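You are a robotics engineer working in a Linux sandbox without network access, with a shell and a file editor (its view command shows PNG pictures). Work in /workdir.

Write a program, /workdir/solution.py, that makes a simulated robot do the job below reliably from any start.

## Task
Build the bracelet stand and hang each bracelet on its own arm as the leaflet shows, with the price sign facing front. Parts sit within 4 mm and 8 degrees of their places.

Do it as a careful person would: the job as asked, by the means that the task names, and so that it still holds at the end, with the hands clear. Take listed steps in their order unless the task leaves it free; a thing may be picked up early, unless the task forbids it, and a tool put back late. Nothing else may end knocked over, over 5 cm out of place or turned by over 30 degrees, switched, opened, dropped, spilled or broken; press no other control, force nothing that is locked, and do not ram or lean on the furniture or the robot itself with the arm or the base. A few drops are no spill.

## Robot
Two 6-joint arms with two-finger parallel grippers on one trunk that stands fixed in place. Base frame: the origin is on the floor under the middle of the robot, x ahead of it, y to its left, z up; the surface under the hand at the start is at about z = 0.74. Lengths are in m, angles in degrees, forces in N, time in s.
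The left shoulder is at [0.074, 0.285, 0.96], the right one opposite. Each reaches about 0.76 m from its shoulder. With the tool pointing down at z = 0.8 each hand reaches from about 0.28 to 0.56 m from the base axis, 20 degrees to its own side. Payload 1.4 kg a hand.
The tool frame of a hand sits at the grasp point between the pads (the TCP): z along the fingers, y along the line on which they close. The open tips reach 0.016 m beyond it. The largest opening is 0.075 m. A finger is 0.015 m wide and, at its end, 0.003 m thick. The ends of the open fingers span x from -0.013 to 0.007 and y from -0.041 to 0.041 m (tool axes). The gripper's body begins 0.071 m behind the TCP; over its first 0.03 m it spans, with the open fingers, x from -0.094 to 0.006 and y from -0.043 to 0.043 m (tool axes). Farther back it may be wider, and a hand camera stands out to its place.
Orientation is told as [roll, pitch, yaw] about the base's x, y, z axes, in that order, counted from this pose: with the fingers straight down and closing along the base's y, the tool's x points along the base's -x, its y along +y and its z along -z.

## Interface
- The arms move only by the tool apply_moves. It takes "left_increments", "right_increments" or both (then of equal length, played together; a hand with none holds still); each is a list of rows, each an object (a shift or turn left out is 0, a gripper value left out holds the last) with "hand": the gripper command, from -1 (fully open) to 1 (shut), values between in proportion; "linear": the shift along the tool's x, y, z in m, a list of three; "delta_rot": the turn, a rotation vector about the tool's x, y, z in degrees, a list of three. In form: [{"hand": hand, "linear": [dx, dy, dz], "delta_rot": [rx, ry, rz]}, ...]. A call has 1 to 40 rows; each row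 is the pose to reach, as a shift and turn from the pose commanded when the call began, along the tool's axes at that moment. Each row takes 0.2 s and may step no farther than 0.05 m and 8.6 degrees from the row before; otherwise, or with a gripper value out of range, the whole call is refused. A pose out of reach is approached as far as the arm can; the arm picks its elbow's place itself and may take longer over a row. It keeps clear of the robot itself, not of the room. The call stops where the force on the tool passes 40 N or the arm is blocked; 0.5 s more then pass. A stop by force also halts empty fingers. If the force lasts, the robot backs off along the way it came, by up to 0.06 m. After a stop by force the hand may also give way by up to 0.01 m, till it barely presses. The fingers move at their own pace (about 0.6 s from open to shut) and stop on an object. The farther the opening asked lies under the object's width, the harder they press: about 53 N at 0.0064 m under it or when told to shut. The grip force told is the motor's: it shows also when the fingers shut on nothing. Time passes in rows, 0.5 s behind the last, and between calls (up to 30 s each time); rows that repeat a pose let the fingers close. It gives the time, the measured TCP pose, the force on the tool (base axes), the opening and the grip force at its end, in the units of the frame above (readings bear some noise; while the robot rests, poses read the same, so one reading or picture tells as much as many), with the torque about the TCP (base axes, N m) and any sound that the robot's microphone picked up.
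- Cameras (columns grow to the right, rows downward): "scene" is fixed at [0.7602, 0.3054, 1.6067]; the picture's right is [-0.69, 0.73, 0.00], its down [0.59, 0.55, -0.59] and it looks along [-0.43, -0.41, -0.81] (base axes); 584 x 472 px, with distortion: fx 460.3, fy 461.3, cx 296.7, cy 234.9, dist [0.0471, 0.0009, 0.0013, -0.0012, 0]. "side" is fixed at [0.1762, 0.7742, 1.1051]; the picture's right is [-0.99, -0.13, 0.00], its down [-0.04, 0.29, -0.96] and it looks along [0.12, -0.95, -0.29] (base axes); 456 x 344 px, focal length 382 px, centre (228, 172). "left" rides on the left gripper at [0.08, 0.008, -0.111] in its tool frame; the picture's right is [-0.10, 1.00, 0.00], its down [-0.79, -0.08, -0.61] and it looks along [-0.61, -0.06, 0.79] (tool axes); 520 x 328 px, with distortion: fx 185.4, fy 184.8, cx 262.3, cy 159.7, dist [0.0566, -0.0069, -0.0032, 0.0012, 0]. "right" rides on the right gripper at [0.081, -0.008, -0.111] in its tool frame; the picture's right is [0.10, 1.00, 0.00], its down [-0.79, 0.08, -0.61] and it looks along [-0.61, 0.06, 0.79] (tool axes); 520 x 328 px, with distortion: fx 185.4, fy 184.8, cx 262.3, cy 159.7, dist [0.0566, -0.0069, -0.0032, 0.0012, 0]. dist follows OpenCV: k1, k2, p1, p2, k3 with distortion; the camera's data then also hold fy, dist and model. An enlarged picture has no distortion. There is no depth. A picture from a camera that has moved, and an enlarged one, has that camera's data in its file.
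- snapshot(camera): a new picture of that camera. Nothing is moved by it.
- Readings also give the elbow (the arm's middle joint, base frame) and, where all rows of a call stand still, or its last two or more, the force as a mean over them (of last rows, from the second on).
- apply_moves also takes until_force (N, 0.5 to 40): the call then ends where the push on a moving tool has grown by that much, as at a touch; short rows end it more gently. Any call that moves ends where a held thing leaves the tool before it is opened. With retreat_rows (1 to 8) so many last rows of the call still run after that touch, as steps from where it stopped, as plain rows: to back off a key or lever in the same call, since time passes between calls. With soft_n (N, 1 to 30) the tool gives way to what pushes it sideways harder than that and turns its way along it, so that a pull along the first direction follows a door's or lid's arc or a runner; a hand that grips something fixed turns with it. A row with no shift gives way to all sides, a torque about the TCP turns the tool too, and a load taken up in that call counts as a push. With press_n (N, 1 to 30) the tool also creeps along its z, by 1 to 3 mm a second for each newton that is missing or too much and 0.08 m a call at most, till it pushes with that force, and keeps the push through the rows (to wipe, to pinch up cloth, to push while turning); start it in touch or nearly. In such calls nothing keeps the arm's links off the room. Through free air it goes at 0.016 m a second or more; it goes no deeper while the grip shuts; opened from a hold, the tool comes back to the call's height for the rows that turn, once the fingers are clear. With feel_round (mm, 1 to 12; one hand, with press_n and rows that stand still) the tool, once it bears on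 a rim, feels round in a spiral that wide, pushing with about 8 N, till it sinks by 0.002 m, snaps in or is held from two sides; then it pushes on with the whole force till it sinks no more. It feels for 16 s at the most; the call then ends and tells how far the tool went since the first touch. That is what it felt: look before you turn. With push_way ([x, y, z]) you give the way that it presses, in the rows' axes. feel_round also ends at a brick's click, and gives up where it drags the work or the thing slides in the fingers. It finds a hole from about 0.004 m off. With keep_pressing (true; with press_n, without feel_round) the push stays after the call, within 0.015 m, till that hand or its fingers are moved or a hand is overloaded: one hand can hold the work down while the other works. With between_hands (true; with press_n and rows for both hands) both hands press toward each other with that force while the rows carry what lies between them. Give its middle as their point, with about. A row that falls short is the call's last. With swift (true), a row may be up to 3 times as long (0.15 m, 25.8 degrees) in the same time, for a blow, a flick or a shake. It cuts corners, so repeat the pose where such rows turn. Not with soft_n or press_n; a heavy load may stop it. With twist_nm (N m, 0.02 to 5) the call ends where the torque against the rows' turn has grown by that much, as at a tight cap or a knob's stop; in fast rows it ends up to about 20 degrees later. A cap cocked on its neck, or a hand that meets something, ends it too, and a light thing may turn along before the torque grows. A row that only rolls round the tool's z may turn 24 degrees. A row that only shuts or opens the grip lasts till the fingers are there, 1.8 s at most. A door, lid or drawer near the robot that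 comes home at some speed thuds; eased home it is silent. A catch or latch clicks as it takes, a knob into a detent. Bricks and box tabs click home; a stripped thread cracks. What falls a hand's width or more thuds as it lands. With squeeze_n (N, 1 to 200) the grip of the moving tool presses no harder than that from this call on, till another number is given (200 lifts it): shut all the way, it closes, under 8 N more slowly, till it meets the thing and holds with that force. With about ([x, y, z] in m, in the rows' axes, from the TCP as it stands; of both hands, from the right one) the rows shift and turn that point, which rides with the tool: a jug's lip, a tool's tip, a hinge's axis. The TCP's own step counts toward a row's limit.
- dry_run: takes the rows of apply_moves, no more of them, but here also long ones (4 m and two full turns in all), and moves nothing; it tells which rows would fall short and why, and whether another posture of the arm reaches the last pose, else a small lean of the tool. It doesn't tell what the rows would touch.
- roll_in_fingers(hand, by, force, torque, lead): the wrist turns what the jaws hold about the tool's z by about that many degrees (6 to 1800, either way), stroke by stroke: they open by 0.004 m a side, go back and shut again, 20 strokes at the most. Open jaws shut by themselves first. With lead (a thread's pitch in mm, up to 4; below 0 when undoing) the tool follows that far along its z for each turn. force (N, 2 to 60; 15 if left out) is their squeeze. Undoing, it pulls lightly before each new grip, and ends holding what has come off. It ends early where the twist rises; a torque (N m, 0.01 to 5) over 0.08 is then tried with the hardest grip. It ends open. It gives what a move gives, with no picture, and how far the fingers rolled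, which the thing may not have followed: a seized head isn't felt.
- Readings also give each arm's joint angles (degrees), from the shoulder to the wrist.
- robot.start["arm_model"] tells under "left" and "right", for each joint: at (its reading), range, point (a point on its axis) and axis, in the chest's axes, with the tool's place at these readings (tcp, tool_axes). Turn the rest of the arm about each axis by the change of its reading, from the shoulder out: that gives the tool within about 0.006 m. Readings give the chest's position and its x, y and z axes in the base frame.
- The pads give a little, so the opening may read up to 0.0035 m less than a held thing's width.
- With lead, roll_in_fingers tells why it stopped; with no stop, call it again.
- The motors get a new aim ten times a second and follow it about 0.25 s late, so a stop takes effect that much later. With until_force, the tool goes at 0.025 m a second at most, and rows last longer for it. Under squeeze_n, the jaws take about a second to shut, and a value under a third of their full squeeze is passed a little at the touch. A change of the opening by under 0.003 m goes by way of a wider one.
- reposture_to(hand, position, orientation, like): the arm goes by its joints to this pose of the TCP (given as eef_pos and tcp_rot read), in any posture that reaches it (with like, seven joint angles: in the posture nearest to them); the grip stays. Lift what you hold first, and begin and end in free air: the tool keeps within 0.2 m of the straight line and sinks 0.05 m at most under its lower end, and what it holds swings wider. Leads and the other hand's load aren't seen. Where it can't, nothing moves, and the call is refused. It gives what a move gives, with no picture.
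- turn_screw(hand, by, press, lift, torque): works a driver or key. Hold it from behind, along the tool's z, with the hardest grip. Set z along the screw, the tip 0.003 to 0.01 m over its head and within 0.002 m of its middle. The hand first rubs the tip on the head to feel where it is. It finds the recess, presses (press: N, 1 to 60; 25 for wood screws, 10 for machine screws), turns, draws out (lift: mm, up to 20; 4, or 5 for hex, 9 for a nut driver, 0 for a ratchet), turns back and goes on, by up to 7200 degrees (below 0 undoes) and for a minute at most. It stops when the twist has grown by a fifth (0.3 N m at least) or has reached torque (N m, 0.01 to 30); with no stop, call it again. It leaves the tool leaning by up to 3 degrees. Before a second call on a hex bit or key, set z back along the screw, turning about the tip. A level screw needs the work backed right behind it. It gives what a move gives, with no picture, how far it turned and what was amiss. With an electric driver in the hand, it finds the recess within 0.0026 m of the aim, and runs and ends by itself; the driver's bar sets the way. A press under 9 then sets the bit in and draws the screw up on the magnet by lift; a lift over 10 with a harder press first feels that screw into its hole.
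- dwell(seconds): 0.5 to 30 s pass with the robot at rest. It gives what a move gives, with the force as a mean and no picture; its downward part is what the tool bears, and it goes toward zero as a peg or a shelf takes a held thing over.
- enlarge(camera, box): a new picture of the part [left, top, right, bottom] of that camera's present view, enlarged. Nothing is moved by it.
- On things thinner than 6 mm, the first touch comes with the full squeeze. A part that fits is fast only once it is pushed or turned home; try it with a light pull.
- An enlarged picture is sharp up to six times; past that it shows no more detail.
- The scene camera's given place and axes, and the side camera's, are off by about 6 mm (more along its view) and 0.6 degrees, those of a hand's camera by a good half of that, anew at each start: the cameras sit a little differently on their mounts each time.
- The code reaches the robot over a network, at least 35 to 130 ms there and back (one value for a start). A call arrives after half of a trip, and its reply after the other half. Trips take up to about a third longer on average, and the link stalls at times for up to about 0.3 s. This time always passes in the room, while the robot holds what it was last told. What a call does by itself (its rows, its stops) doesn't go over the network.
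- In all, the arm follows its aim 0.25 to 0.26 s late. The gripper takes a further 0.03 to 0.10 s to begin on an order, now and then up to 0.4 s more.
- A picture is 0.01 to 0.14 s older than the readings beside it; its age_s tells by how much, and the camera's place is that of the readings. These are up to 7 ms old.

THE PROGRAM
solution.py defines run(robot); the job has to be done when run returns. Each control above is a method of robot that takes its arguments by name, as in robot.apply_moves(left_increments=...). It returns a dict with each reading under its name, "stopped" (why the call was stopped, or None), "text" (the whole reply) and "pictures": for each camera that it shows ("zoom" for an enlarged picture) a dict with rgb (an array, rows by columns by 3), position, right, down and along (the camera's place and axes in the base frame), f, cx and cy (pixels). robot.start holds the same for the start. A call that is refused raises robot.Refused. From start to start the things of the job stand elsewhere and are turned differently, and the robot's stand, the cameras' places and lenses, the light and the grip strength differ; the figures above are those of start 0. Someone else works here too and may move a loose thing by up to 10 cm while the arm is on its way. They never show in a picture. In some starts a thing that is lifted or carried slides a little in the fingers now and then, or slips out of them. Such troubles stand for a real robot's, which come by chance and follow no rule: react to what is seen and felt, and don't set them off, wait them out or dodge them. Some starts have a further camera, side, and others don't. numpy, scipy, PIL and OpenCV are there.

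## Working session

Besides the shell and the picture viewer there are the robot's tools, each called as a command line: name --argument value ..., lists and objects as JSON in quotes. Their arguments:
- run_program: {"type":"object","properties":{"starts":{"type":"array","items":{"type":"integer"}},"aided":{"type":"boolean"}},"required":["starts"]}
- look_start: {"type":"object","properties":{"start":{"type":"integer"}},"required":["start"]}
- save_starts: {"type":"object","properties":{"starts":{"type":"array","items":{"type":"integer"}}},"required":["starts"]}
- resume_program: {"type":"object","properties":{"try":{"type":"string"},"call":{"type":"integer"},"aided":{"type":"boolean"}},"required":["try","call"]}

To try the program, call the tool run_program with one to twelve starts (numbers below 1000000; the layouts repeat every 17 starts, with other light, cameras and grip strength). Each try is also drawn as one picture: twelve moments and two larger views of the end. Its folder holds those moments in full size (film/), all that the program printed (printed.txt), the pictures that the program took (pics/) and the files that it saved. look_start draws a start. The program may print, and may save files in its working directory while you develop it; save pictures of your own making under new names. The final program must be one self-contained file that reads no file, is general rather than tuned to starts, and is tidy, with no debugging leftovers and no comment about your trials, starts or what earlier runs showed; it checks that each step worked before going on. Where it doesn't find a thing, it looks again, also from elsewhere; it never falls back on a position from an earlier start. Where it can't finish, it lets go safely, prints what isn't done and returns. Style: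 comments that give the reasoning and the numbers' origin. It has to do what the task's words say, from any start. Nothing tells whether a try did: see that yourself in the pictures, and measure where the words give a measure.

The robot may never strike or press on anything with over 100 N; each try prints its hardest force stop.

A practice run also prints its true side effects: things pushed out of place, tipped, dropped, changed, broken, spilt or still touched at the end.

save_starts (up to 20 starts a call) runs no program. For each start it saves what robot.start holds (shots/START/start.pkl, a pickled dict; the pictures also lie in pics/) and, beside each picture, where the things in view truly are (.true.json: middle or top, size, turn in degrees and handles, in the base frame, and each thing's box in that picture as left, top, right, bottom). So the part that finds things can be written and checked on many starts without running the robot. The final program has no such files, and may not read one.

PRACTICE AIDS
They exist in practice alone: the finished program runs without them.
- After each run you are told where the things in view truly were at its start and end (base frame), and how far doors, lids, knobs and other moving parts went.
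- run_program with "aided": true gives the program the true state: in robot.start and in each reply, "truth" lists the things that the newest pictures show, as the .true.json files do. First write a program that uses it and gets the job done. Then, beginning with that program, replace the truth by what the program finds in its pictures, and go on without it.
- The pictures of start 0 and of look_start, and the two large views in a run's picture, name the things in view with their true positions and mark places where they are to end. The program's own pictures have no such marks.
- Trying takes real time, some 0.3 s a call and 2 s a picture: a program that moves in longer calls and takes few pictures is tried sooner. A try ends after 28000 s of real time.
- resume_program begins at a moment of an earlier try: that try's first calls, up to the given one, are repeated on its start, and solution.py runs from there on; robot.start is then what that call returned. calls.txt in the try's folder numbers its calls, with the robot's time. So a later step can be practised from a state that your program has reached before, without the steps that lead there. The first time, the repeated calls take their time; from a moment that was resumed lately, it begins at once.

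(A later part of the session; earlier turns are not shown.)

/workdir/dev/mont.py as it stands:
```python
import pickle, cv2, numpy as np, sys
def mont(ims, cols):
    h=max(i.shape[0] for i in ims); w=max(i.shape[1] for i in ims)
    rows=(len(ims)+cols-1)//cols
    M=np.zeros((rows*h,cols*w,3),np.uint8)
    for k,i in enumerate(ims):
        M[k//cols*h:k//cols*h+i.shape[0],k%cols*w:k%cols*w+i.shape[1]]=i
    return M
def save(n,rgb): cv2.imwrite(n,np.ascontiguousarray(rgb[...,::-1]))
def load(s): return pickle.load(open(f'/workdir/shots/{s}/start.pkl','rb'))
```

```bash
cd /workdir; sed -n 1,499p src/c_world.py
```

```text
# ------------------------------------------------------------------------------------ what is where

class Node:
    """A pose that the filter estimates, relative to a parent node or to the robot's base."""

    def __init__(self, world, local, covariance, parent=None):
        self.world, self.local, self.parent = world, local, parent
        self.index = world.enter(self, covariance)

    @property
    def pose(self):
        return self.local if self.parent is None else self.parent.pose @ self.local

    def jacobian(self):
        """How the state's errors move this node, as a twist in the base frame."""
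        J = self.world.zeros() if self.parent is None else self.parent.jacobian()
        J[:, self.index] += adjoint(self.pose)
        return J

    def correct(self, step):
        self.local = self.local @ from_twist(step[self.index])

    def loosen(self, covariance):
        self.world.P[self.index, self.index] += covariance

    def attach(self, parent):
        """Lets the node ride on another parent from now on, keeping all that is known of its pose."""
        pose, J = self.pose, self.jacobian()
        if parent is not None:
            J -= parent.jacobian()
        self.world.replace(self.index, adjoint(inv(pose)) @ J)
        self.parent, self.local = parent, pose if parent is None else inv(parent.pose) @ pose

    def reframe(self, turn):
        """Counts the pose in a frame so turned, which a symmetric shape allows."""
        J = self.world.zeros()
        J[:, self.index] = adjoint(inv(turn))
        self.world.replace(self.index, J)
        self.local = self.local @ turn

    def put(self, local, covariance, parent=None):
        """Forgets the pose and starts anew from this one."""
        self.world.replace(self.index, self.world.zeros())
        self.parent, self.local = parent, local
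        self.loosen(covariance)

    def relative(self, other):
        """Jacobian of this node's pose against another's, in this node's axes."""
        return adjoint(inv(self.pose)) @ (self.jacobian() - other.jacobian())


class Body(Node):
    """A thing of the scene. give is the covariance of the shift that a nudge or a slip might cause."""
    # A body whose place is not known is kept far overhead, out of sight and out of the way.
    NOWHERE = at(z=10)

    def __init__(self, world, kind, local=NOWHERE):
        super().__init__(world, local, spread(0, 0))
        self.kind, self.shape, self.give, self.fallen = kind, SHAPES[kind], spread(0, 0), False
        world.bodies.append(self)

    @property
    def lost(self):
        return self.pose[2, 3] > 5

    @property
    def bears(self):
        return any(b.parent is self for b in self.world.bodies)

    @property
    def root(self):
        return self.parent.root if isinstance(self.parent, Body) else self

    @property
    def obstacle(self):
        """Shape and pose to keep clear of. The least touch turns a bracelet that hangs, so it counts as thicker."""
        return SHAPES["halo"] if self.kind in BRACELETS and isinstance(self.parent, Body) else self.shape, self.pose

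    def reframe(self, turn):
        super().reframe(turn)
        self.give = adjoint(inv(turn)) @ self.give @ adjoint(inv(turn)).T

    def put(self, local, covariance, parent=None):
        super().put(local, covariance, parent)
        self.give = covariance

    def forget(self):
        self.put(self.NOWHERE, spread(0, 0))


class Fingertip:
    """A finger as a thing to be seen: matching it ties the hand's camera to the pads."""
    shape, kind = SHAPES["fingertip"], "fingertip"

    def __init__(self, arm, sign):
        self.arm, self.sign = arm, sign

    @property
    def pose(self):
        return self.arm.pose @ np.diag([1.0, self.sign, 1, 1]) @ at(y=self.arm.opening / 2)

    def relative(self, other):
        mirror = np.diag([1.0, self.sign, 1, self.sign, 1, self.sign])
        frame = self.arm.pose @ at(y=self.sign * self.arm.opening / 2)
        return mirror @ adjoint(inv(frame)) @ (self.arm.jacobian() - other.jacobian())


class Arm:
    """An arm as the filter sees it: true joint = reading + constant bias + wander - slack."""
    # In degrees, from pictures of a fixed thing in many postures: two standard deviations, how far a motor
    # can turn before its link follows, and how much of that slack is left after a move.
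    BIAS = np.array([0.7, 1.3, 1.0, 2.0, 1.5, 2.5])
    WANDER = np.array([0.2, 0.25, 0.25, 0.35, 0.3, 0.25])
    FREE_PLAY = np.array([0.16, 0.06, 0.08, 0.1, 0.16, 0.16])
    BACKLASH = np.array([0.09, 0, 0, 0, 0.055, 0.07])

    def __init__(self, world, name, reading):
        self.world, self.name, self.side = world, name, SIDES[name]
        self.bias, self.wander, self.slack = np.zeros((3, 6))
        self.index = world.enter(self, np.diag(np.radians(np.r_[self.BIAS, self.WANDER]) ** 2))
        self.wander_index = slice(self.index.start + 6, self.index.stop)
        self.q = self.seen_q = inverse(self.side, self.read_pose(reading))
        self.read(reading)
        self.held = None

    def read_pose(self, reading):
        roll, pitch, yaw = reading[self.name + "_tcp_rot"]
        return at(*reading[self.name + "_eef_pos"]) @ rz(yaw) @ ry(pitch) @ rx(roll) @ DOWN

    def read(self, reading):
        q = inverse(self.side, self.read_pose(reading))
        if not np.isnan(q).any():
            self.slack, self.q = np.clip(self.slack + q - self.q, -self.FREE_PLAY, self.FREE_PLAY), q
        self.opening = reading[self.name + "_grip_width"]
        self.grip_force = reading[self.name + "_grip_force"]
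        self.wrench = np.r_[reading[self.name + "_wrist_force"], reading[self.name + "_moment"]]
        self.pose = forward(self.side, self.angles)

    def age(self):
        """Forgets as much of the wander as the arm's travel since the last picture warrants."""
        keep = np.exp(-0.5 * (norm(self.q - self.seen_q) / 30) ** 2)
        fresh = self.WANDER ** 2 * (1 - keep ** 2) + np.minimum(abs(self.q - self.seen_q) / 3, 0.04) ** 2
        P, i = self.world.P, self.wander_index
        P[i] *= keep
        P[:, i] *= keep
        P[i, i] += np.diag(fresh + 0.004 ** 2) * np.radians(1) ** 2
        self.wander, self.seen_q = self.wander * keep, self.q
        self.pose = forward(self.side, self.angles)

    def loosen(self, share):
        self.world.P[self.wander_index, self.wander_index] += np.diag(np.radians(self.WANDER) ** 2) * share

    def jacobian(self):
        J = self.world.zeros()
        J[:, self.index] = np.tile(jacobian(self.side, self.angles), 2)
        return J

    def correct(self, step):
        step = np.degrees(step[self.index])
        self.bias, self.wander = self.bias + step[:6], self.wander + step[6:]
        self.pose = forward(self.side, self.angles)

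    @property
    def angles(self):
        return self.q + self.bias + self.wander - self.slack

    def balls(self):
        return arm_balls(self.side, self.angles, self.opening)


def camera_pose(picture):
    T = at(*picture["position"])
    u, _, v = np.linalg.svd(np.array([picture["right"], picture["down"], picture["along"]]).T)
    T[:3, :3] = u @ v
    return T


class World:
    """The Kalman filter over all nodes."""
    SIZE = 480

    def __init__(self, robot):
        self.robot, start = robot, robot.start
        self.P, self.owners = np.zeros((self.SIZE, self.SIZE)), [None] * self.SIZE
        # ground lists the places (x, y) at which things stood at first; between them there is table for sure.
        self.bodies, self.views, self.ground = [], [], []
        self.arms = [Hand(self, name, start) for name in SIDES]
        self.cameras, self.lenses = {}, start["pictures"]
        # The mounts' errors are those that the robot's description gives, largest along the view.
        for name, arm in zip((*SIDES, "scene"), (*self.arms, None)):
            picture = start["pictures"][name]
            self.cameras[name] = (
                Node(self, camera_pose(picture), spread([0.006, 0.006, 0.012], 0.6)) if arm is None else
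                Node(self, inv(arm.read_pose(start)) @ camera_pose(picture), spread([0.003, 0.003, 0.005], 0.4), arm))

    def call(self, control, **arguments):
        try:
            reply = getattr(self.robot, control)(**arguments)
        except self.robot.Refused as refusal:
            raise Trouble(f"{control} was refused: {refusal}") from refusal
        for arm in self.arms:
            if arm.name + "_eef_pos" in reply:
                arm.read(reply)
        return reply

    def zeros(self):
        return np.zeros((6, self.SIZE))

    def enter(self, owner, covariance):
        n = len(covariance)
        first = next(i for i in range(0, self.SIZE, 6) if not any(self.owners[i:i + n]))
        index = slice(first, first + n)
        self.owners[index] = [owner] * n
        self.P[index, index] = covariance
        return index

    def remove(self, node):
        for body in self.bodies:
            if body.parent is node:
                body.attach(node.parent)
        for group in (self.bodies, self.views):
            if node in group:
                group.remove(node)
        self.replace(node.index, self.zeros())
        self.owners[node.index] = [None] * 6

    def replace(self, index, J):
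        """Makes the errors at index equal to J times the present errors."""
        rows = J @ self.P
        self.P[index], self.P[:, index] = rows, rows.T
        self.P[index, index] = rows @ J.T

    def update(self, A, S, solution, H):
        """Takes in a fit of the quantities A @ state, which had the prior S and gained the information H."""
        PA = self.P @ A.T
        step = PA @ np.linalg.solve(S, solution)
        self.P -= PA @ np.linalg.solve(np.eye(len(S)) + H @ S, H) @ PA.T
        self.P = (self.P + self.P.T) / 2
        for owner in dict.fromkeys(self.owners):
            if owner is not None:
                owner.correct(step)

    def constrain(self, node, other, local, covariance):
        """Takes in that a node has about this pose in the frame of another."""
        A = node.relative(other)
        S, H = A @ self.P @ A.T + 1e-14 * np.eye(6), np.linalg.inv(covariance)
        miss = to_twist(inv(node.pose) @ other.pose @ local)
        self.update(A, S, S @ np.linalg.solve(S + covariance, miss), H)

    def snapshot(self):
        return self.P.copy(), [(owner, dict(vars(owner))) for owner in dict.fromkeys(self.owners) if owner]

    def restore(self, snapshot):
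        self.P = snapshot[0].copy()
        for owner, state in snapshot[1]:
            vars(owner).update(state)

    def doubt(self, node, other):
        """Covariance of a node's pose against another's."""
        A = node.relative(other)
        return A @ self.P @ A.T


# ------------------------------------------------------------------------------------------ pictures

class View(Node):
    """An undistorted picture. Taken off its camera, it stays in the filter and serves for things found later."""

    def __init__(self, world, name, picture):
        for arm in world.arms:
            arm.age()
        camera = world.cameras[name]
        super().__init__(world, EYE, spread(0.0001, 0.015), camera)
        self.name, self.matched = name, {}
        self.rgb, self.f = np.ascontiguousarray(picture["rgb"]), picture["f"]
        self.centre = np.array([picture["cx"], picture["cy"]])
        self.size = np.array(self.rgb.shape[1::-1])
        # The arms as they stood, in the camera's frame; another arm's place is known less well.
        to_camera, self.blinds, balls = inv(self.pose), [], []
        for arm in world.arms:
            own = camera.parent is arm
            self.blinds += [(SHAPES["finger"], to_camera @ Fingertip(arm, sign).pose, 0.0012 if own else 0.003)
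                            for sign in (1, -1)] + [(SHAPES["palm"], to_camera @ arm.pose, 0.003)]
            if not own:
                balls.append(np.c_[apply(to_camera, arm.balls()), RADII][:PALM.start + 7])
        self.blinds.append((SHAPES["trunk"], to_camera, 0.006))
        self.balls = np.vstack(balls)
        world.views.append(self)

    def pixels(self, points):
        return points[..., :2] / np.maximum(points[..., 2:], 1e-3) * self.f + self.centre

    def shows(self, points, things, robot=True):
        """Whether points in the camera's frame are in the picture, with no (shape, pose, grow) before them."""
        u = self.pixels(points)
        index = np.flatnonzero((points[:, 2] > 0.02) & (u > 3).all(1) & (u < self.size - 4).all(1))
        if robot:
            index = index[~behind_balls(points[index], np.zeros(3), self.balls[:, :3], self.balls[:, 3])]
        for shape, T, grow in things + self.blinds * robot:
            back = inv(T)
            index = index[~shape.hides(apply(back, points[index]), back[:3, 3], grow)]
        shown = np.zeros(len(points), bool)
        shown[index] = True
        return shown

    def trace(self, shape, T, things, robot=True):
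        """Points 4 pixels apart on a shape's visible edges: in its frame, in the picture, and their normals."""
        edges = shape.outline(inv(T)[:3, 3])
        seen = apply(T, edges)
        depths = np.maximum(seen[:, :2, 2], 0.03).prod(1)
        lengths = norm(np.cross(seen[:, 0], seen[:, 1]), axis=1) / depths * self.f / 4
        ends = np.cumsum(lengths)
        marks = np.arange(0.5, lengths.sum())
        i = np.searchsorted(ends, marks)
        points = edges[i, 1] + ((ends[i] - marks) / lengths[i])[:, None] * (edges[i, 0] - edges[i, 1])
        shown = self.shows(apply(T, points), things + [(shape, T, -2e-4)], robot)
        points, i = points[shown], i[shown]
        u = self.pixels(apply(T, points))
        along = self.pixels(apply(T, points + 1e-3 * (edges[i, 1] - edges[i, 0]))) - u
        normals = along[:, ::-1] * [-1, 1] / (norm(along, axis=1)[:, None] + 1e-12)
        outward = (normals * (u - self.pixels(seen[i, 2]))).sum(1, keepdims=True) > 0
        return points, u, np.where(outward, normals, -normals)

    def edges_near(self, u, normals, reach, dark):
        """Offsets and weights of the five strongest edges along each normal; if dark, only out of black."""
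        steps = np.arange(-reach - 2, reach + 2.1, 0.5)
        across = u[:, None] + steps[:, None] * normals[:, None]
        along = (normals[:, ::-1] * [-1, 1])[:, None]
        profile = sum(cv2.remap(self.rgb, (across + k * along).astype(np.float32), None, cv2.INTER_LINEAR,
                                borderMode=cv2.BORDER_REPLICATE).astype(np.float32) for k in (-1.3, 0, 1.3))
        profile = np.log(profile / 3 + 20)
        slope = 2 * gaussian_filter1d(profile, 1.4, axis=1, order=1, mode="nearest")
        g = norm(slope, axis=2)
        if dark:
            g *= (slope.sum(2) > 0) & (np.roll(profile[..., 0], 6, 1) < np.log(125))
        peaks = np.where((g[:, 1:-1] > g[:, :-2]) & (g[:, 1:-1] >= g[:, 2:]), g[:, 1:-1], 0)
        rows, i = np.arange(len(g))[:, None], np.argsort(-peaks, 1)[:, :5]
        a, b, c = g[rows, i], g[rows, i + 1], g[rows, i + 2]
        strength = peaks[rows, i] ** 2
        # Wood grain and noise stay under some 5 % a pixel.
        return steps[i + 1] + 0.25 * np.clip((a - c) / (a - 2 * b + c - 1e-9), -2, 2), strength / (strength + 0.06 ** 2)

    @cached_property
    def clear(self):
        """Mask of the pixels that the robot leaves free, and the table's points under every third pixel."""
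        u = np.stack(np.meshgrid(*[np.arange(1, n, 3) for n in self.size]), -1)
        rays = np.c_[(u.reshape(-1, 2) - self.centre) / self.f, np.ones(u.size // 2)]
        points = rays * np.clip((TABLE - self.pose[2, 3]) / np.minimum(rays @ self.pose[2, :3], -1e-3), 0, 2)[:, None]
        return self.shows(points, []).reshape(u.shape[:2]), apply(self.pose, points).reshape(*u.shape[:2], 3)

    @cached_property
    def paints(self):
        """For each paint, how likely each pixel shows it (0 to 255)."""
        free, ground = self.clear
        levels = np.log(cv2.GaussianBlur(self.rgb, (0, 0), 0.6).astype(np.float32) + 8)
        # Most of the work area is bare table, whose colour tells the exposure and the cast.
        work = free & (abs(ground[..., 0] - 0.5) < 0.19) & (abs(ground[..., 1] + 0.05) < 0.6)
        sample = levels[1::3, 1::3][work if work.sum() > 50 else free]
        redness = sample[:, 0] - sample[:, 1]
        yellow = (redness < 0.33) & (sample[:, 1] - sample[:, 2] > 0.17) & (sample[:, 1] > np.median(sample[:, 1]) - 0.1)
        levels -= np.median(sample[yellow] if yellow.sum() > 20 else sample, 0)
        light, red, blue = levels.mean(2), levels[..., 0] - levels[..., 1], levels[..., 2] - levels[..., 1]
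        odds = {}
        for paint, l, r, b, r_slope, b_slope, *sigmas in PAINTS:
            sl, sr, sb = (1.25 * x + 0.006 for x in sigmas)
            d = light - l
            far = (d / sl) ** 2 + ((red - r - r_slope * d) / sr) ** 2 + ((blue - b - b_slope * d) / sb) ** 2
            odds[paint] = odds.get(paint, 0) + (1 + far / 5) ** -4 / (sl * sr * sb)
        total = sum(odds.values()) + 0.3
        return {paint: (255 * p / total).astype(np.uint8) for paint, p in odds.items()}

    def covers(self, body):
        """Mask of the pixels that a body covers, a little widened."""
        mask = np.zeros(self.rgb.shape[:2], np.uint8)
        for piece in (p for solid in body.shape.solids for p in solid.pieces):
            corners = apply(inv(self.pose) @ body.pose, piece)
            if corners[:, 2].min() > 0.02:
                cv2.fillConvexPoly(mask, cv2.convexHull(self.pixels(corners).round().astype(np.int32)), 1)
        return cv2.dilate(mask, np.ones((5, 5), np.uint8)) > 0


# Colours against the table's, as logarithms, measured under many lights: brightness, red over green,
# blue over green, how the last two change with brightness, and the three standard deviations.
PAINTS = [("table", 0.00, 0.00, 0.00, -0.12, 0.20, 0.11, 0.02, 0.04),
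          ("wood", -0.84, 0.30, -0.22, -0.18, 0.34, 0.32, 0.04, 0.07),
          ("wood", -0.38, 0.23, -0.05, -0.18, 0.35, 0.17, 0.03, 0.05),
          ("linen", 0.12, -0.08, 0.20, -0.14, 0.19, 0.18, 0.02, 0.03),
          ("tray", -0.44, 0.11, -0.03, -0.17, 0.29, 0.28, 0.03, 0.07),
          ("dark", -0.72, 0.09, 0.14, -0.17, 0.40, 0.25, 0.03, 0.06),
          ("pink", -0.30, 0.32, 0.38, -0.16, 0.21, 0.28, 0.06, 0.11),
          ("orange", -0.65, 0.33, -0.59, -0.16, 0.52, 0.32, 0.05, 0.21),
          ("green", -0.73, -0.59, -0.26, -0.03, 0.34, 0.27, 0.20, 0.07),
          ("blue", -0.73, -0.30, 0.94, -0.16, -0.04, 0.30, 0.12, 0.16),
          ("red", -0.87, 0.78, 0.09, -0.39, 0.31, 0.34, 0.19, 0.12),
          ("black", -1.25, 0.01, 0.17, -0.14, 0.14, 0.40, 0.07, 0.15)]


class Match:
    """Fits the poses of some bodies to the edges in one view, within what the filter allows.

    Each body has seven unknowns: its twist against the camera, and by how many pixels its outline is
    too wide. The last keeps blur and rounded corners from being read as a change of distance.
    support is the share of each outline that lies on an edge, length its number of points. weakest is
    that share among the points that tell of one motion, for the worst motion: a post that has slid along
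    itself still has most of its outline on edges, but not its ends.
    """

    def __init__(self, view, bodies, tries=1, enough=0.85):
        world = view.world
        self.view, self.bodies = view, bodies
        to_camera = inv(view.pose)
        self.poses = [to_camera @ b.pose for b in bodies]
        self.others = [(b.shape, to_camera @ b.pose, 0.0015) for b in world.bodies if b not in bodies]
        self.A = np.vstack([np.vstack([b.relative(view), np.zeros(world.SIZE)]) for b in bodies])
        # No shape is true to better than some 0.1 mm (a finger's slopes to some degrees), and no picture
        # to better than a part of a pixel.
        noise = []
        for body, T in zip(bodies, self.poses):
            pixel = norm(T[:3, 3]) / view.f
            shift = 1e-4 + 0.3 * pixel
            tilt = 0.04 if isinstance(body, Fingertip) else shift / body.shape.radius
            noise += [shift] * 3 + [tilt] * 3 + [0.3 + 1.2e-4 / pixel]
        self.S = self.A @ world.P @ self.A.T + np.diag(noise) ** 2
        self.prior = np.linalg.inv(self.S)
        best = None
        # A fit from afar may catch on the wrong edges, so a poor one is tried again from other guesses.
        for attempt in range(tries):
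            self.x = np.linalg.cholesky(self.S) @ RANDOM.normal(size=len(self.S)) * (attempt > 0)
            self.support, self.weakest, self.length = np.zeros((3, len(bodies)))
            self.blur = 0
            for narrow in (0.5 if attempt else 1, 0.25, 0):
                self.sweep(narrow)
            merit = self.score - 0.003 * self.x @ self.prior @ self.x
            if best is None or merit > best[0]:
                best = merit, self.x, self.H, self.support, self.weakest, self.length
            if best[0] > enough or self.blur < 1.5:
                break
        _, self.x, self.H, self.support, self.weakest, self.length = best

    @property
    def quality(self):
        return 0.6 * self.support + 0.4 * self.weakest

    @property
    def score(self):
        return self.quality @ self.length / (self.length.sum() + 4)

    def moved(self, k):
        return self.poses[k] @ from_twist(self.x[7 * k:7 * k + 6])

    def slopes(self, T, points, normals):
        """Pixels of the points, and how a twist and a widening move them along their normals."""
        c = apply(T, points)
        g = (np.c_[normals, -(normals * c[:, :2]).sum(1) / c[:, 2]] * self.view.f / c[:, 2:]) @ T[:3, :3]
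        return self.view.pixels(c), np.c_[g, np.cross(points, g), np.ones(len(g))]

    def sweep(self, narrow):
        """Finds the edges near the present outlines and settles on them, from coarse to fine."""
        view, found = self.view, {}
        things = [(b.shape, self.moved(k), -2e-4) for k, b in enumerate(self.bodies)]
        for k, body in enumerate(self.bodies):
            T, block, tip = things[k][1], slice(7 * k, 7 * k + 7), isinstance(body, Fingertip)
            points, u, normals = view.trace(body.shape, T, self.others + things[:k] + things[k + 1:], not tip)
            keep = points[:, 2] > -0.012 if tip else np.ones(len(points), bool)
            self.length[k], self.support[k], self.weakest[k] = keep.sum(), 0, 0
            if keep.sum() >= 8:
                points, u, normals = points[keep], u[keep], normals[keep]
                J = self.slopes(T, points, normals)[1]
                sigma = np.clip(narrow * np.sqrt(((J @ self.S[block, block]) * J).sum(1).mean()), 1.0, 14)
                found[k] = (points, u, normals, sigma, *view.edges_near(u, normals, int(2.5 * sigma) + 1, tip))
                self.blur = max(self.blur, sigma)
        for share in np.linspace(1, 0, 6):
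            self.H, pull = 0 * self.S, np.zeros(len(self.S))
            for k, (points, u, normals, sigma, offsets, weights) in found.items():
                block, width = slice(7 * k, 7 * k + 7), max(0.7, 1.3 * sigma * 0.35 ** (1 - share))
                now, J = self.slopes(self.moved(k), points, normals)
                misses = offsets - (((now - u) * normals).sum(1) + self.x[7 * k + 6])[:, None]
                w = weights * np.exp(-0.5 * (misses / width) ** 2)
                total = w.sum(1)
                trust = total / (total + 0.3)
                if not share:
                    self.rate(k, J[:, :6], trust > 0.35)
                # Neighbouring points err alike, so each counts as less sharp than it is.
                Jw = J.T * trust / (1.5 * width) ** 2
                self.H[block, block], pull[block] = Jw @ J, Jw @ ((w * misses).sum(1) / (total + 1e-9))
            self.x = self.x + np.linalg.solve(self.H + self.prior, pull - self.prior @ self.x)

    def rate(self, k, J, on):
        # Two points' worth of trust is given to every motion, so that one which barely shows doesn't count.
        scale = self.view.f / norm(apply(self.poses[k], [self.bodies[k].shape.middle]))
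        floor = 2 * np.diag(np.repeat([scale, scale * self.bodies[k].shape.radius], 3) ** 2)
        self.support[k] = on.mean()
        self.weakest[k] = eigh(J[on].T @ J[on] + floor, J.T @ J + floor, eigvals_only=True)[0]

    def commit(self):
        self.view.world.update(self.A, self.S, self.x, self.H)
        self.view.matched = {**self.view.matched, **dict(zip(self.bodies, zip(self.support, self.weakest, self.length)))}
```

```bash
cd /workdir; cat dev/dm.py dev/pk.py; for s in 038_start105 038_start109 037_start88; do echo == $s; grep -v '^  slide\|wiggled\|nudge\|^  >>.*dry_run\|pushed\|offset\|doubt\|checkpoint\|RECOVER' runs/$s/log.txt | awk '/Trying again/{f=1} f' | head -32 | cut -c1-130; done
```

```text
import sys,cv2,glob
from mont import mont,save
d=glob.glob(f'/workdir/runs/{sys.argv[1]}*')[0]; cols=int(sys.argv[2]); ims=[]
for a in sys.argv[3:]:
    r=list(map(int,a.split('-')))
    for i in range(r[0],r[-1]+1):
        im=cv2.imread(f'{d}/dbg/{i:03d}.jpg')
        if im is not None:
            k=min(1560/cols/im.shape[1],1560/cols*.63/im.shape[0]); ims.append(cv2.resize(im[...,::-1],None,fx=k,fy=k,interpolation=cv2.INTER_AREA))
save('/workdir/v/a.png',mont(ims,cols))
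import sys,io,zlib,pickle,glob,types
src=open('/workdir/dev/sol.py').read()+open('/workdir/dev/harness.py').read()
exec(compile(src,'sol','exec'),globals())
DEV['robot']=None
def load(run,n): return Loader(io.BytesIO(zlib.decompress(open(glob.glob(f'/workdir/runs/{run}*/dbg/{n:03d}.pk')[0],'rb').read()))).load()
def ck(run,n): return restore(glob.glob(f'/workdir/runs/{run}*/ck{n}.pkl')[0])
== 038_start105
Trying again: left arm: stopped in row 25 (left hand): the held thing left the tool; the commanded pose is now the measured one
   seek bar 0.95 [329.7 260.3 756.5] False
pick c249 t614 cpu38 left cost 3.0 at [-39.4   0.   25.4] bar
  p74 c251 left f191 bar True 1.00/1.00/49 moved 2.2/0.3 
  p75 c253 left f281 bar True 0.99/0.95/152 moved 1.0/0.2 
  p76 c255 left f267 bar True 0.97/0.90/154 moved 0.2/0.1 
  p77 c259 left f254 bar True 1.00/1.00/107 moved 0.9/0.5 
plug c259 t638 cpu38 left cost 0.3 at [-40.6   0.1  26.4] bar
  p78 c262 left f254 bar True 0.96/0.84/106 moved 0.3/0.1 +3/3
  p79 c263 left f191 short post None 1.00/1.00/11 moved 0.4/0.2; bar True 1.00/1.00/83 moved 0.1/0.0 +3/3
  p80 c265 left f905 bar True 1.00/1.00/153 moved 0.4/0.1; short post None 0.00/0.00/0 moved 1.5/0.5 +3/3
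  p81 c266 scene f2758 bar True 0.97/0.91/328 moved 0.8/0.4; short post True 0.88/0.67/91 moved 0.7/0.4 +3/3
   lowered [-0.4 -0.1 18.3]
  p82 c278 left f254 bar True 0.99/0.97/105 moved 0.9/0.5 +4/4
  p83 c279 left f920 bar True 1.00/1.00/163 moved 0.4/0.2; short post None 0.00/0.00/0 moved 0.7/0.3 +3/3
  p84 c280 scene f2782 bar True 0.96/0.91/321 moved 0.6/0.4; short post True 0.87/0.76/108 moved 1.0/0.2 +3/3
  p85 c282 left f906 bar True 1.00/1.00/161 moved 0.1/0.0; short post None 0.00/0.00/0 moved 1.2/0.2 +3/3
  p86 c283 scene f2782 bar True 0.98/0.92/327 moved 0.3/0.1; short post True 0.81/0.60/74 moved 0.1/0.1 +3/3
   lowered [-0.9  0.3 17.3]
  p87 c295 left f254 bar True 1.00/1.00/108 moved 0.7/0.5 +4/4
Trying again: the bar does not enter its joint
   seek bar 0.77 [ 228.7  534.3 1042.9] True
take_over c312 t815 cpu44 right cost 1.4 at [32.1 -0.   3.3] bar
  p88 c315 left f254 bar True 0.99/0.95/105 moved 2.2/0.3 
  p89 c317 right f191 bar True 0.99/0.96/118 moved 6.2/0.9 
  p90 c319 right f267 bar True 0.99/0.98/198 moved 1.5/0.3 
  p91 c321 right f213 bar True 0.99/0.97/171 moved 0.7/0.1 
  p92 c327 right f191 bar True 0.98/0.95/176 moved 1.1/0.5 
plug c327 t855 cpu45 right cost 0.1 at [32.2 -0.3  2.7] bar
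  p93 c334 right f191 bar True 0.99/0.96/169 moved 0.5/0.3 +2/2
  p94 c335 right f191 short post None 0.00/0.00/0 moved 1.6/0.2; bar True 0.99/0.96/169 moved 0.1/0.1 +3/3
  p95 c337 right f612 bar True 0.99/0.94/378 moved 0.7/0.3; short post True 0.88/0.72/150 moved 1.2/0.3 +3/3
== 038_start109
Trying again: right arm: stopped in row 17 (right hand): the held thing left the tool; the commanded pose is now the measured one
   seek bar 0.90 [549.4  83.  756.5] True
   seek bar 0.84 [732.   55.6 756.5] False
pick c203 t464 cpu37 left cost 17.8 at [37.6 -0.  18.7] bar
  p52 c205 left f191 bar True 0.95/0.84/99 moved 1.7/0.2 
  p53 c207 left f260 bar True 1.00/1.00/211 moved 0.6/0.6 
  p54 c209 left f236 bar True 0.96/0.89/210 moved 1.2/0.3 
  p55 c215 left f217 bar True 0.94/0.86/176 moved 4.8/4.2 
plug c215 t494 cpu37 left cost 2.1 at [38.5  1.  25.5] bar
  p56 c218 left f225 bar True 0.93/0.83/177 moved 3.8/3.1 +1/1
  p57 c219 left f191 tall post True 0.99/0.94/91 moved 0.3/0.1; bar True 0.97/0.90/149 moved 0.4/0.3 +1/1
  p58 c221 left f794 bar True 0.98/0.91/429 moved 0.1/1.5; tall post True 0.94/0.89/286 moved 2.2/0.6 +1/1
go_and_see c221 t514 cpu38 right bar tall post
  p59 c223 right f191  +3/3
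  p60 c224 right f924 bar True 0.95/0.82/194 moved 1.9/0.3; tall post True 0.89/0.80/143 moved 2.2/0.3 +1/1
  p61 c227 left f762 bar True 0.97/0.88/431 moved 0.1/0.1; tall post True 0.95/0.93/264 moved 1.6/0.2 +1/1
  p62 c228 right f926 bar True 0.92/0.62/290 moved 0.7/0.0; tall post True 1.00/1.00/10 moved 0.5/0.0 +0/1
   lowered [-0.1 -0.8 18.2]
  p63 c244 left f224 bar True 0.98/0.91/176 moved 0.5/0.3 +1/1
  p64 c245 left f775 bar True 0.97/0.89/436 moved 0.3/0.4; tall post True 0.91/0.79/276 moved 2.7/0.2 +1/1
  p65 c246 right f912 bar True 0.96/0.83/248 moved 1.6/0.2; tall post True 0.99/0.96/67 moved 1.4/0.1 +1/1
  p66 c258 left f788 bar True 0.98/0.90/436 moved 0.1/0.0; tall post True 0.90/0.82/287 moved 2.0/0.0 +1/1
  p67 c259 right f911 bar True 0.96/0.87/213 moved 0.9/0.1; tall post True 0.94/0.90/125 moved 0.8/0.1 +1/1
   lowered [-0.7 -0.  17.7]
  p68 c272 left f225 bar True 0.99/0.95/181 moved 0.5/0.4 +1/1
Trying again: the bar does not enter its joint
   seek bar 0.00 [ 180.8  477.6 1010.9] True
go_and_see c287 t707 cpu42 right bar
  p69 c290 right f191  
   seek bar 0.91 [ 186.4  484.4 1022.2] False
take_over c290 t719 cpu44 right cost 1.4 at [-22.2   0.   34.3] bar
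  p70 c294 left f206 bar True 0.95/0.88/165 moved 15.2/1.4 +1/1
== 037_start88
Trying again: the held thing left the tool
   seek bar 0.95 [531.1 320.1 756.5] False
   seek green 0.75 [269.4 149.  786. ] True
pick c122 t313 cpu25 left cost 4.0 at [-23.    0.   30.5] bar
  p17 c124 left f191 bar True 0.99/0.95/82 moved 4.4/0.4 +1/1
  p18 c126 left f321 bar True 0.98/0.91/171 moved 1.4/0.3 +1/1
  p19 c128 left f308 bar True 0.96/0.87/169 moved 0.5/0.1 +1/1
  p20 c132 left f263 bar True 0.97/0.87/116 moved 1.4/0.6 +1/1
plug c132 t339 cpu26 left cost 0.7 at [-27.6   0.3  30.1] bar
  p21 c135 left f262 bar True 1.00/1.00/111 moved 0.3/0.1 +1/1
  p22 c136 left f191 tall post True 1.00/1.00/49 moved 0.1/0.0; bar True 1.00/1.00/82 moved 0.1/0.0 
  p23 c138 left f815 bar True 0.97/0.91/143 moved 0.4/0.3; tall post None 0.00/0.00/3 moved 0.0/0.0 
  p24 c139 scene f2440 bar True 0.99/0.98/369 moved 4.7/0.4; tall post True 0.91/0.85/199 moved 0.9/0.6 
go_and_see c139 t357 cpu26 right bar tall post
  p25 c141 right f191  +2/2
  p26 c142 right f740 bar True 0.95/0.81/275 moved 1.6/0.3; tall post True 0.81/0.66/237 moved 1.5/0.1 
  p27 c144 left f822 bar True 0.97/0.93/159 moved 0.2/0.3; tall post None 0.00/0.00/0 moved 0.8/0.2 
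  p28 c145 right f740 bar True 0.95/0.84/367 moved 0.3/0.2; tall post True 0.79/0.63/216 moved 0.2/0.1 
  p29 c146 scene f2466 bar True 0.98/0.97/365 moved 0.4/0.1; tall post True 0.94/0.70/200 moved 0.2/0.1 
   lowered [-0.2 -0.6 17.6]
  p30 c156 left f264 bar True 1.00/1.00/115 moved 0.3/0.2 +1/1
  p31 c157 left f825 bar True 0.99/0.98/158 moved 0.3/0.5; tall post None 0.00/0.00/0 moved 0.1/0.0 
  p32 c158 right f740 bar True 0.97/0.87/336 moved 1.0/0.6; tall post True 0.85/0.74/245 moved 1.0/0.1 
  p33 c159 scene f2466 bar True 0.97/0.96/360 moved 0.7/0.1; tall post True 0.96/0.87/192 moved 0.6/0.1 
  p34 c169 left f815 bar True 0.99/0.96/142 moved 0.1/0.0; tall post None 0.00/0.00/1 moved 0.1/0.0 
  p35 c170 right f732 bar True 0.96/0.83/308 moved 0.7/0.2; tall post True 0.86/0.70/236 moved 0.4/0.0 
  p36 c171 scene f2466 bar True 0.98/0.95/366 moved 0.4/0.1; tall post True 0.95/0.79/218 moved 0.1/0.0 
   lowered [ 0.3 -0.7 17.5]
  p37 c184 left f264 bar True 0.98/0.95/115 moved 0.4/0.2 +1/1
Trying again: the bar does not enter its joint
   seek bar 0.72 [ 226.6  533.6 1027.6] True
take_over c197 t529 cpu31 right cost 0.8 at [0.5 0.  8.3] bar
```

```bash
cd /workdir/dev; python - <<'E'
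import cv2,glob
from mont import mont,save
ims=[]
for r,ns in (('038_start105',(75,80,81,90,95)),('038_start109',(53,58,60,72)),('037_start88',(18,24,26))):
    for n in ns:
        im=cv2.imread(f'/workdir/runs/{r}/dbg/{n:03d}.jpg'); k=min(390/im.shape[1],250/im.shape[0]); ims.append(cv2.resize(im[...,::-1],None,fx=k,fy=k,interpolation=cv2.INTER_AREA))
save('/workdir/v/a.png',mont(ims,4))
E
```

```text
(no output)
```

View /workdir/v/a.png

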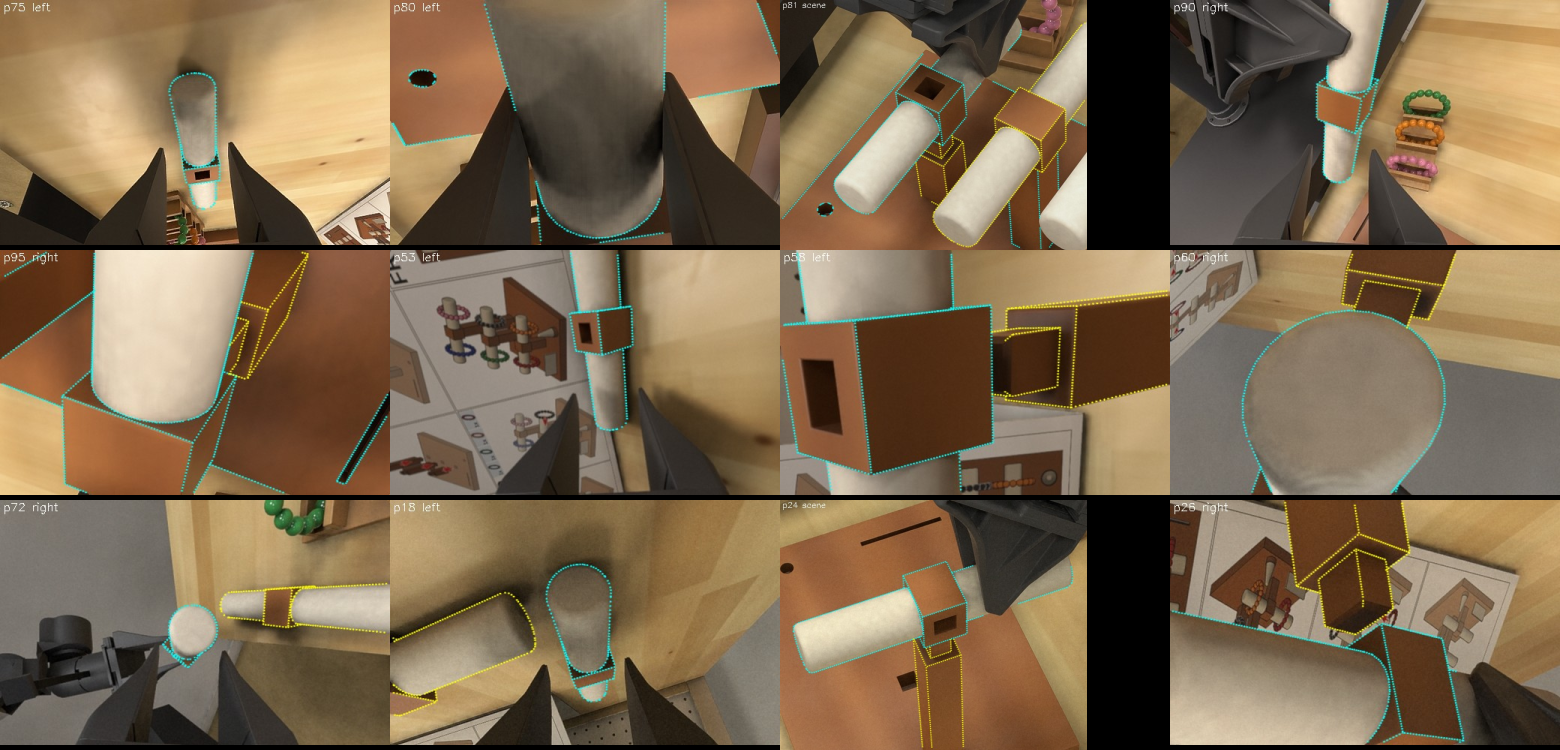

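```bash
cd /workdir; grep -v '^  slide\|wiggled\|nudge\|^  >>.*dry_run\|pushed\|checkpoint\|RECOVER' runs/038_start100/log.txt | awk '/DONE cone/{f=1} f; /DONE sign/{exit}' | head -60 | cut -c1-150; echo; grep 'twist\|threaded\|placed\|DONE\|TRUTH\|truth' runs/038_start113/log.txt | tail -32 | cut -c1-150
```

```text
DONE cone 37 [-0.1  0.1  0.1  0.   0.5 -0. ]
pick c290 t689 cpu41 right cost 1.1 at [12.1  0.  45.2] sign
  p94 c292 right f191 sign True 0.89/0.73/57 moved 2.3/0.4 +3/3
  p95 c294 right f352 sign True 0.99/0.79/88 moved 3.3/1.8 +3/3
  p96 c296 right f331 sign True 0.97/0.92/90 moved 1.0/0.1 +2/3
  p97 c300 right f306 sign True 0.99/0.96/78 moved 1.5/1.2 +2/3
plug c300 t710 cpu43 right cost 0.9 at [10.4 -0.2 44.9] sign
  p98 c303 right f307 sign True 0.96/0.95/79 moved 0.5/0.5 +3/3
  p99 c304 right f191 base True 0.96/0.92/128 moved 0.1/0.0; sign True 0.92/0.86/49 moved 0.1/0.1 +3/3
  p100 c306 right f417 sign True 1.00/1.00/107 moved 0.1/0.2; base True 0.97/0.92/249 moved 1.2/0.3 +1/3
go_and_see c306 t727 cpu43 left sign base
  p101 c308 left f191  +5/5
  p102 c309 left f578 sign True 0.99/0.93/127 moved 0.6/0.2; base True 0.99/0.88/155 moved 1.0/0.4 +3/3
go_and_see c309 t733 cpu43 left sign base
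  p103 c311 left f191  +5/5
  p104 c312 left f589 sign True 1.00/1.00/101 moved 1.1/0.1; base True 0.98/0.92/168 moved 0.9/0.2 +3/3
   doubt 0.54
   offset [-5.3  0.9 24.5]
  p105 c317 right f412 sign True 0.94/0.88/106 moved 0.1/0.0; base True 0.95/0.85/233 moved 0.6/0.1 +1/3
  p106 c318 left f592 sign True 0.97/0.92/101 moved 0.3/0.1; base True 0.97/0.92/170 moved 0.3/0.0 +3/3
go_and_see c318 t745 cpu44 left sign base
  p107 c320 left f191  +5/5
  p108 c321 left f535 sign True 0.99/0.95/139 moved 0.4/0.1; base True 0.94/0.88/156 moved 0.3/0.1 +3/3
go_and_see c321 t749 cpu44 left sign base
  p109 c324 left f191  +1/5
  p110 c325 left f673 sign False 0.00/0.00/0 moved 0.0/0.0; base False 0.00/0.00/0 moved 0.0/0.0 +0/3
   doubt 0.38
   offset [-6.7  2.4 23.1]
   lowered [ 1.4 -0.5  6. ]
  p111 c341 right f417 sign True 1.00/1.00/65 moved 0.1/0.0; base True 0.98/0.93/216 moved 0.3/0.2 +3/3
  p112 c342 left f668 sign False 0.00/0.00/0 moved 0.0/0.0; base False 0.00/0.00/0 moved 0.0/0.0 +0/3
go_and_see c342 t790 cpu48 left sign base
  p113 c344 left f191  +1/5
  p114 c345 left f629 sign False 0.00/0.00/0 moved 1.2/0.1; base False 0.00/0.00/0 moved 1.4/0.1 +1/3
go_and_see c345 t797 cpu50 left sign base
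   doubt 0.83
   offset [0.3 0.1 0.1]
  p115 c349 left f539 sign False 0.00/0.00/0 moved 0.4/0.2 +2/4
go_and_see c349 t804 cpu51 left sign
  p116 c351 left f191  +1/5
  p117 c352 left f592 sign False 0.00/0.00/0 moved 0.3/0.4 +1/4
Trying again: the sign is not in its place
   seek sign 0.84 [ 720.8 -423.5  740. ] False
Trying again: the sign has no grasp that brings it to its place
   seek sign 0.81 [ 720.9 -424.1  740. ] True
Trying again: the sign has no grasp that brings it to its place
   seek sign 0.87 [209.4  66.3 765.2] False
pick c432 t1057 cpu74 right cost 2.4 at [13.9 -0.  41.3] sign
  p118 c435 right f191 sign True 0.87/0.74/47 moved 2.4/1.0 +4/4
  p119 c438 right f350 sign True 0.97/0.96/94 moved 6.3/4.8 +4/4
  p120 c441 right f320 sign True 0.98/0.93/94 moved 1.1/0.4 +3/4
  p121 c447 right f302 sign True 0.93/0.89/81 moved 1.0/0.8 +4/4
plug c447 t1087 cpu75 right cost 0.8 at [12.9  0.  42.1] sign
  p122 c449 right f303 sign True 0.95/0.91/79 moved 1.0/0.6 +4/4
  p123 c450 right f191 base True 0.96/0.92/122 moved 0.1/0.0; sign True 0.88/0.80/50 moved 0.1/0.1 +3/3
  p124 c452 right f412 sign True 0.94/0.91/108 moved 0.1/0.1; base True 0.95/0.86/238 moved 0.8/0.1 +1/3
go_and_see c452 t1092 cpu75 left sign base
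  p125 c454 left f191  +5/5
  p126 c455 left f723 sign True 1.00/1.00/91 moved 1.1/0.2; base True 0.99/0.97/160 moved 0.8/0.1 +3/3
go_and_see c455 t1099 cpu75 left sign base

   threaded [ 0.1 -0.4  6.6]
   placed [ 0.4 -0.2  1.3]
DONE blue 27 [-0.2 -1.4  0.1 -1.3 -4.4  3.4]
   twist -0 lean 12
   threaded [0.1 1.1 6.7]
   placed [-0.1 -0.8  0.6]
DONE orange 27 [  0.1  -4.2  -1.2   0.2 -11.1   7.3]
   twist -0 lean -12
   threaded [-0.6  0.7  7.5]
   placed [ 0.2 -1.   3.2]
DONE red 28 [ 0.7 -1.1 -0.7 -3.5  7.8  1.9]
   twist -0 lean -0
   threaded [ 1.3 -1.1  9.6]
   placed [ 0.5 -0.4  0.7]
DONE black 38 [ 0.2  0.9 -0.2 -0.7  0.4  1. ]
  TRUTH 593 green stone bracelet [ 1.  1.  1. -4.]
   twist -0 lean -0
   threaded [-0.3  1.5  5.5]
   placed [-0.1  0.2  1. ]
DONE green 53 [ 0.3  0.1  0.1 -1.   9.8  0.4]
  TRUTH 685 red stone bracelet [-2. -1.  1. -4.]
  TRUTH 685 orange stone bracelet [ 2. -1.  2. -3.]
  TRUTH 686 orange stone bracelet [-1. -1.  1.  5.]
   twist -0 lean 12
   threaded [ 0.5 -1.2 -1.2]
   placed [ 0.7 -0.3 -1. ]
   placed [ 0.8  0.2 -1.8]
   placed [ 0.8  0.2 -1.8]
   placed [ 0.8  0.3 -1.9]
   placed [ 0.8  0.1 -1.2]
DONE orange 22 [-0.3  1.2 -0.2 -0.8 -9.9  1.9]
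truth: pin 2/0 blu 2/0 bla 2/-2 gre 1/1 ora 1/1 red 4/0
```

```bash
cd /workdir/dev; python dm.py 038_start100 4 107-110 112-119; sed -n '/go_and_see c321/,/RECOVER/p' ../runs/038_start100/log.txt | grep -v nudge | cut -c1-170 | head -40
```

```text
go_and_see c321 t749 cpu44 left sign base
  p109 c324 left f191  +1/5
  p110 c325 left f673 sign False 0.00/0.00/0 moved 0.0/0.0; base False 0.00/0.00/0 moved 0.0/0.0 +0/3
   doubt 0.38
   offset [-6.7  2.4 23.1]
  >> 337 dry_run ['every row is in reach']
   lowered [ 1.4 -0.5  6. ]
  >> 339 dry_run ['every row is in reach']
  slide c340 miss [0.2 0.1 2.2] 0.1 deg Fz 2 w 2.0 kg 0.10
   pushed 0 [ 0.6 -0.   0.2]
  p111 c341 right f417 sign True 1.00/1.00/65 moved 0.1/0.0; base True 0.98/0.93/216 moved 0.3/0.2 +3/3
  p112 c342 left f668 sign False 0.00/0.00/0 moved 0.0/0.0; base False 0.00/0.00/0 moved 0.0/0.0 +0/3
go_and_see c342 t790 cpu48 left sign base
  p113 c344 left f191  +1/5
  p114 c345 left f629 sign False 0.00/0.00/0 moved 1.2/0.1; base False 0.00/0.00/0 moved 1.4/0.1 +1/3
go_and_see c345 t797 cpu50 left sign base
   doubt 0.83
   offset [0.3 0.1 0.1]
  >> 347 dry_run ['every row is in reach']
  slide c348 miss [1.5 1.2 0.9] 0.3 deg Fz -1 w 17.0 
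  p115 c349 left f539 sign False 0.00/0.00/0 moved 0.4/0.2 +2/4
go_and_see c349 t804 cpu51 left sign
  p116 c351 left f191  +1/5
  p117 c352 left f592 sign False 0.00/0.00/0 moved 0.3/0.4 +1/4
Trying again: the sign is not in its place
RECOVER 354 the sign is not in its place
```

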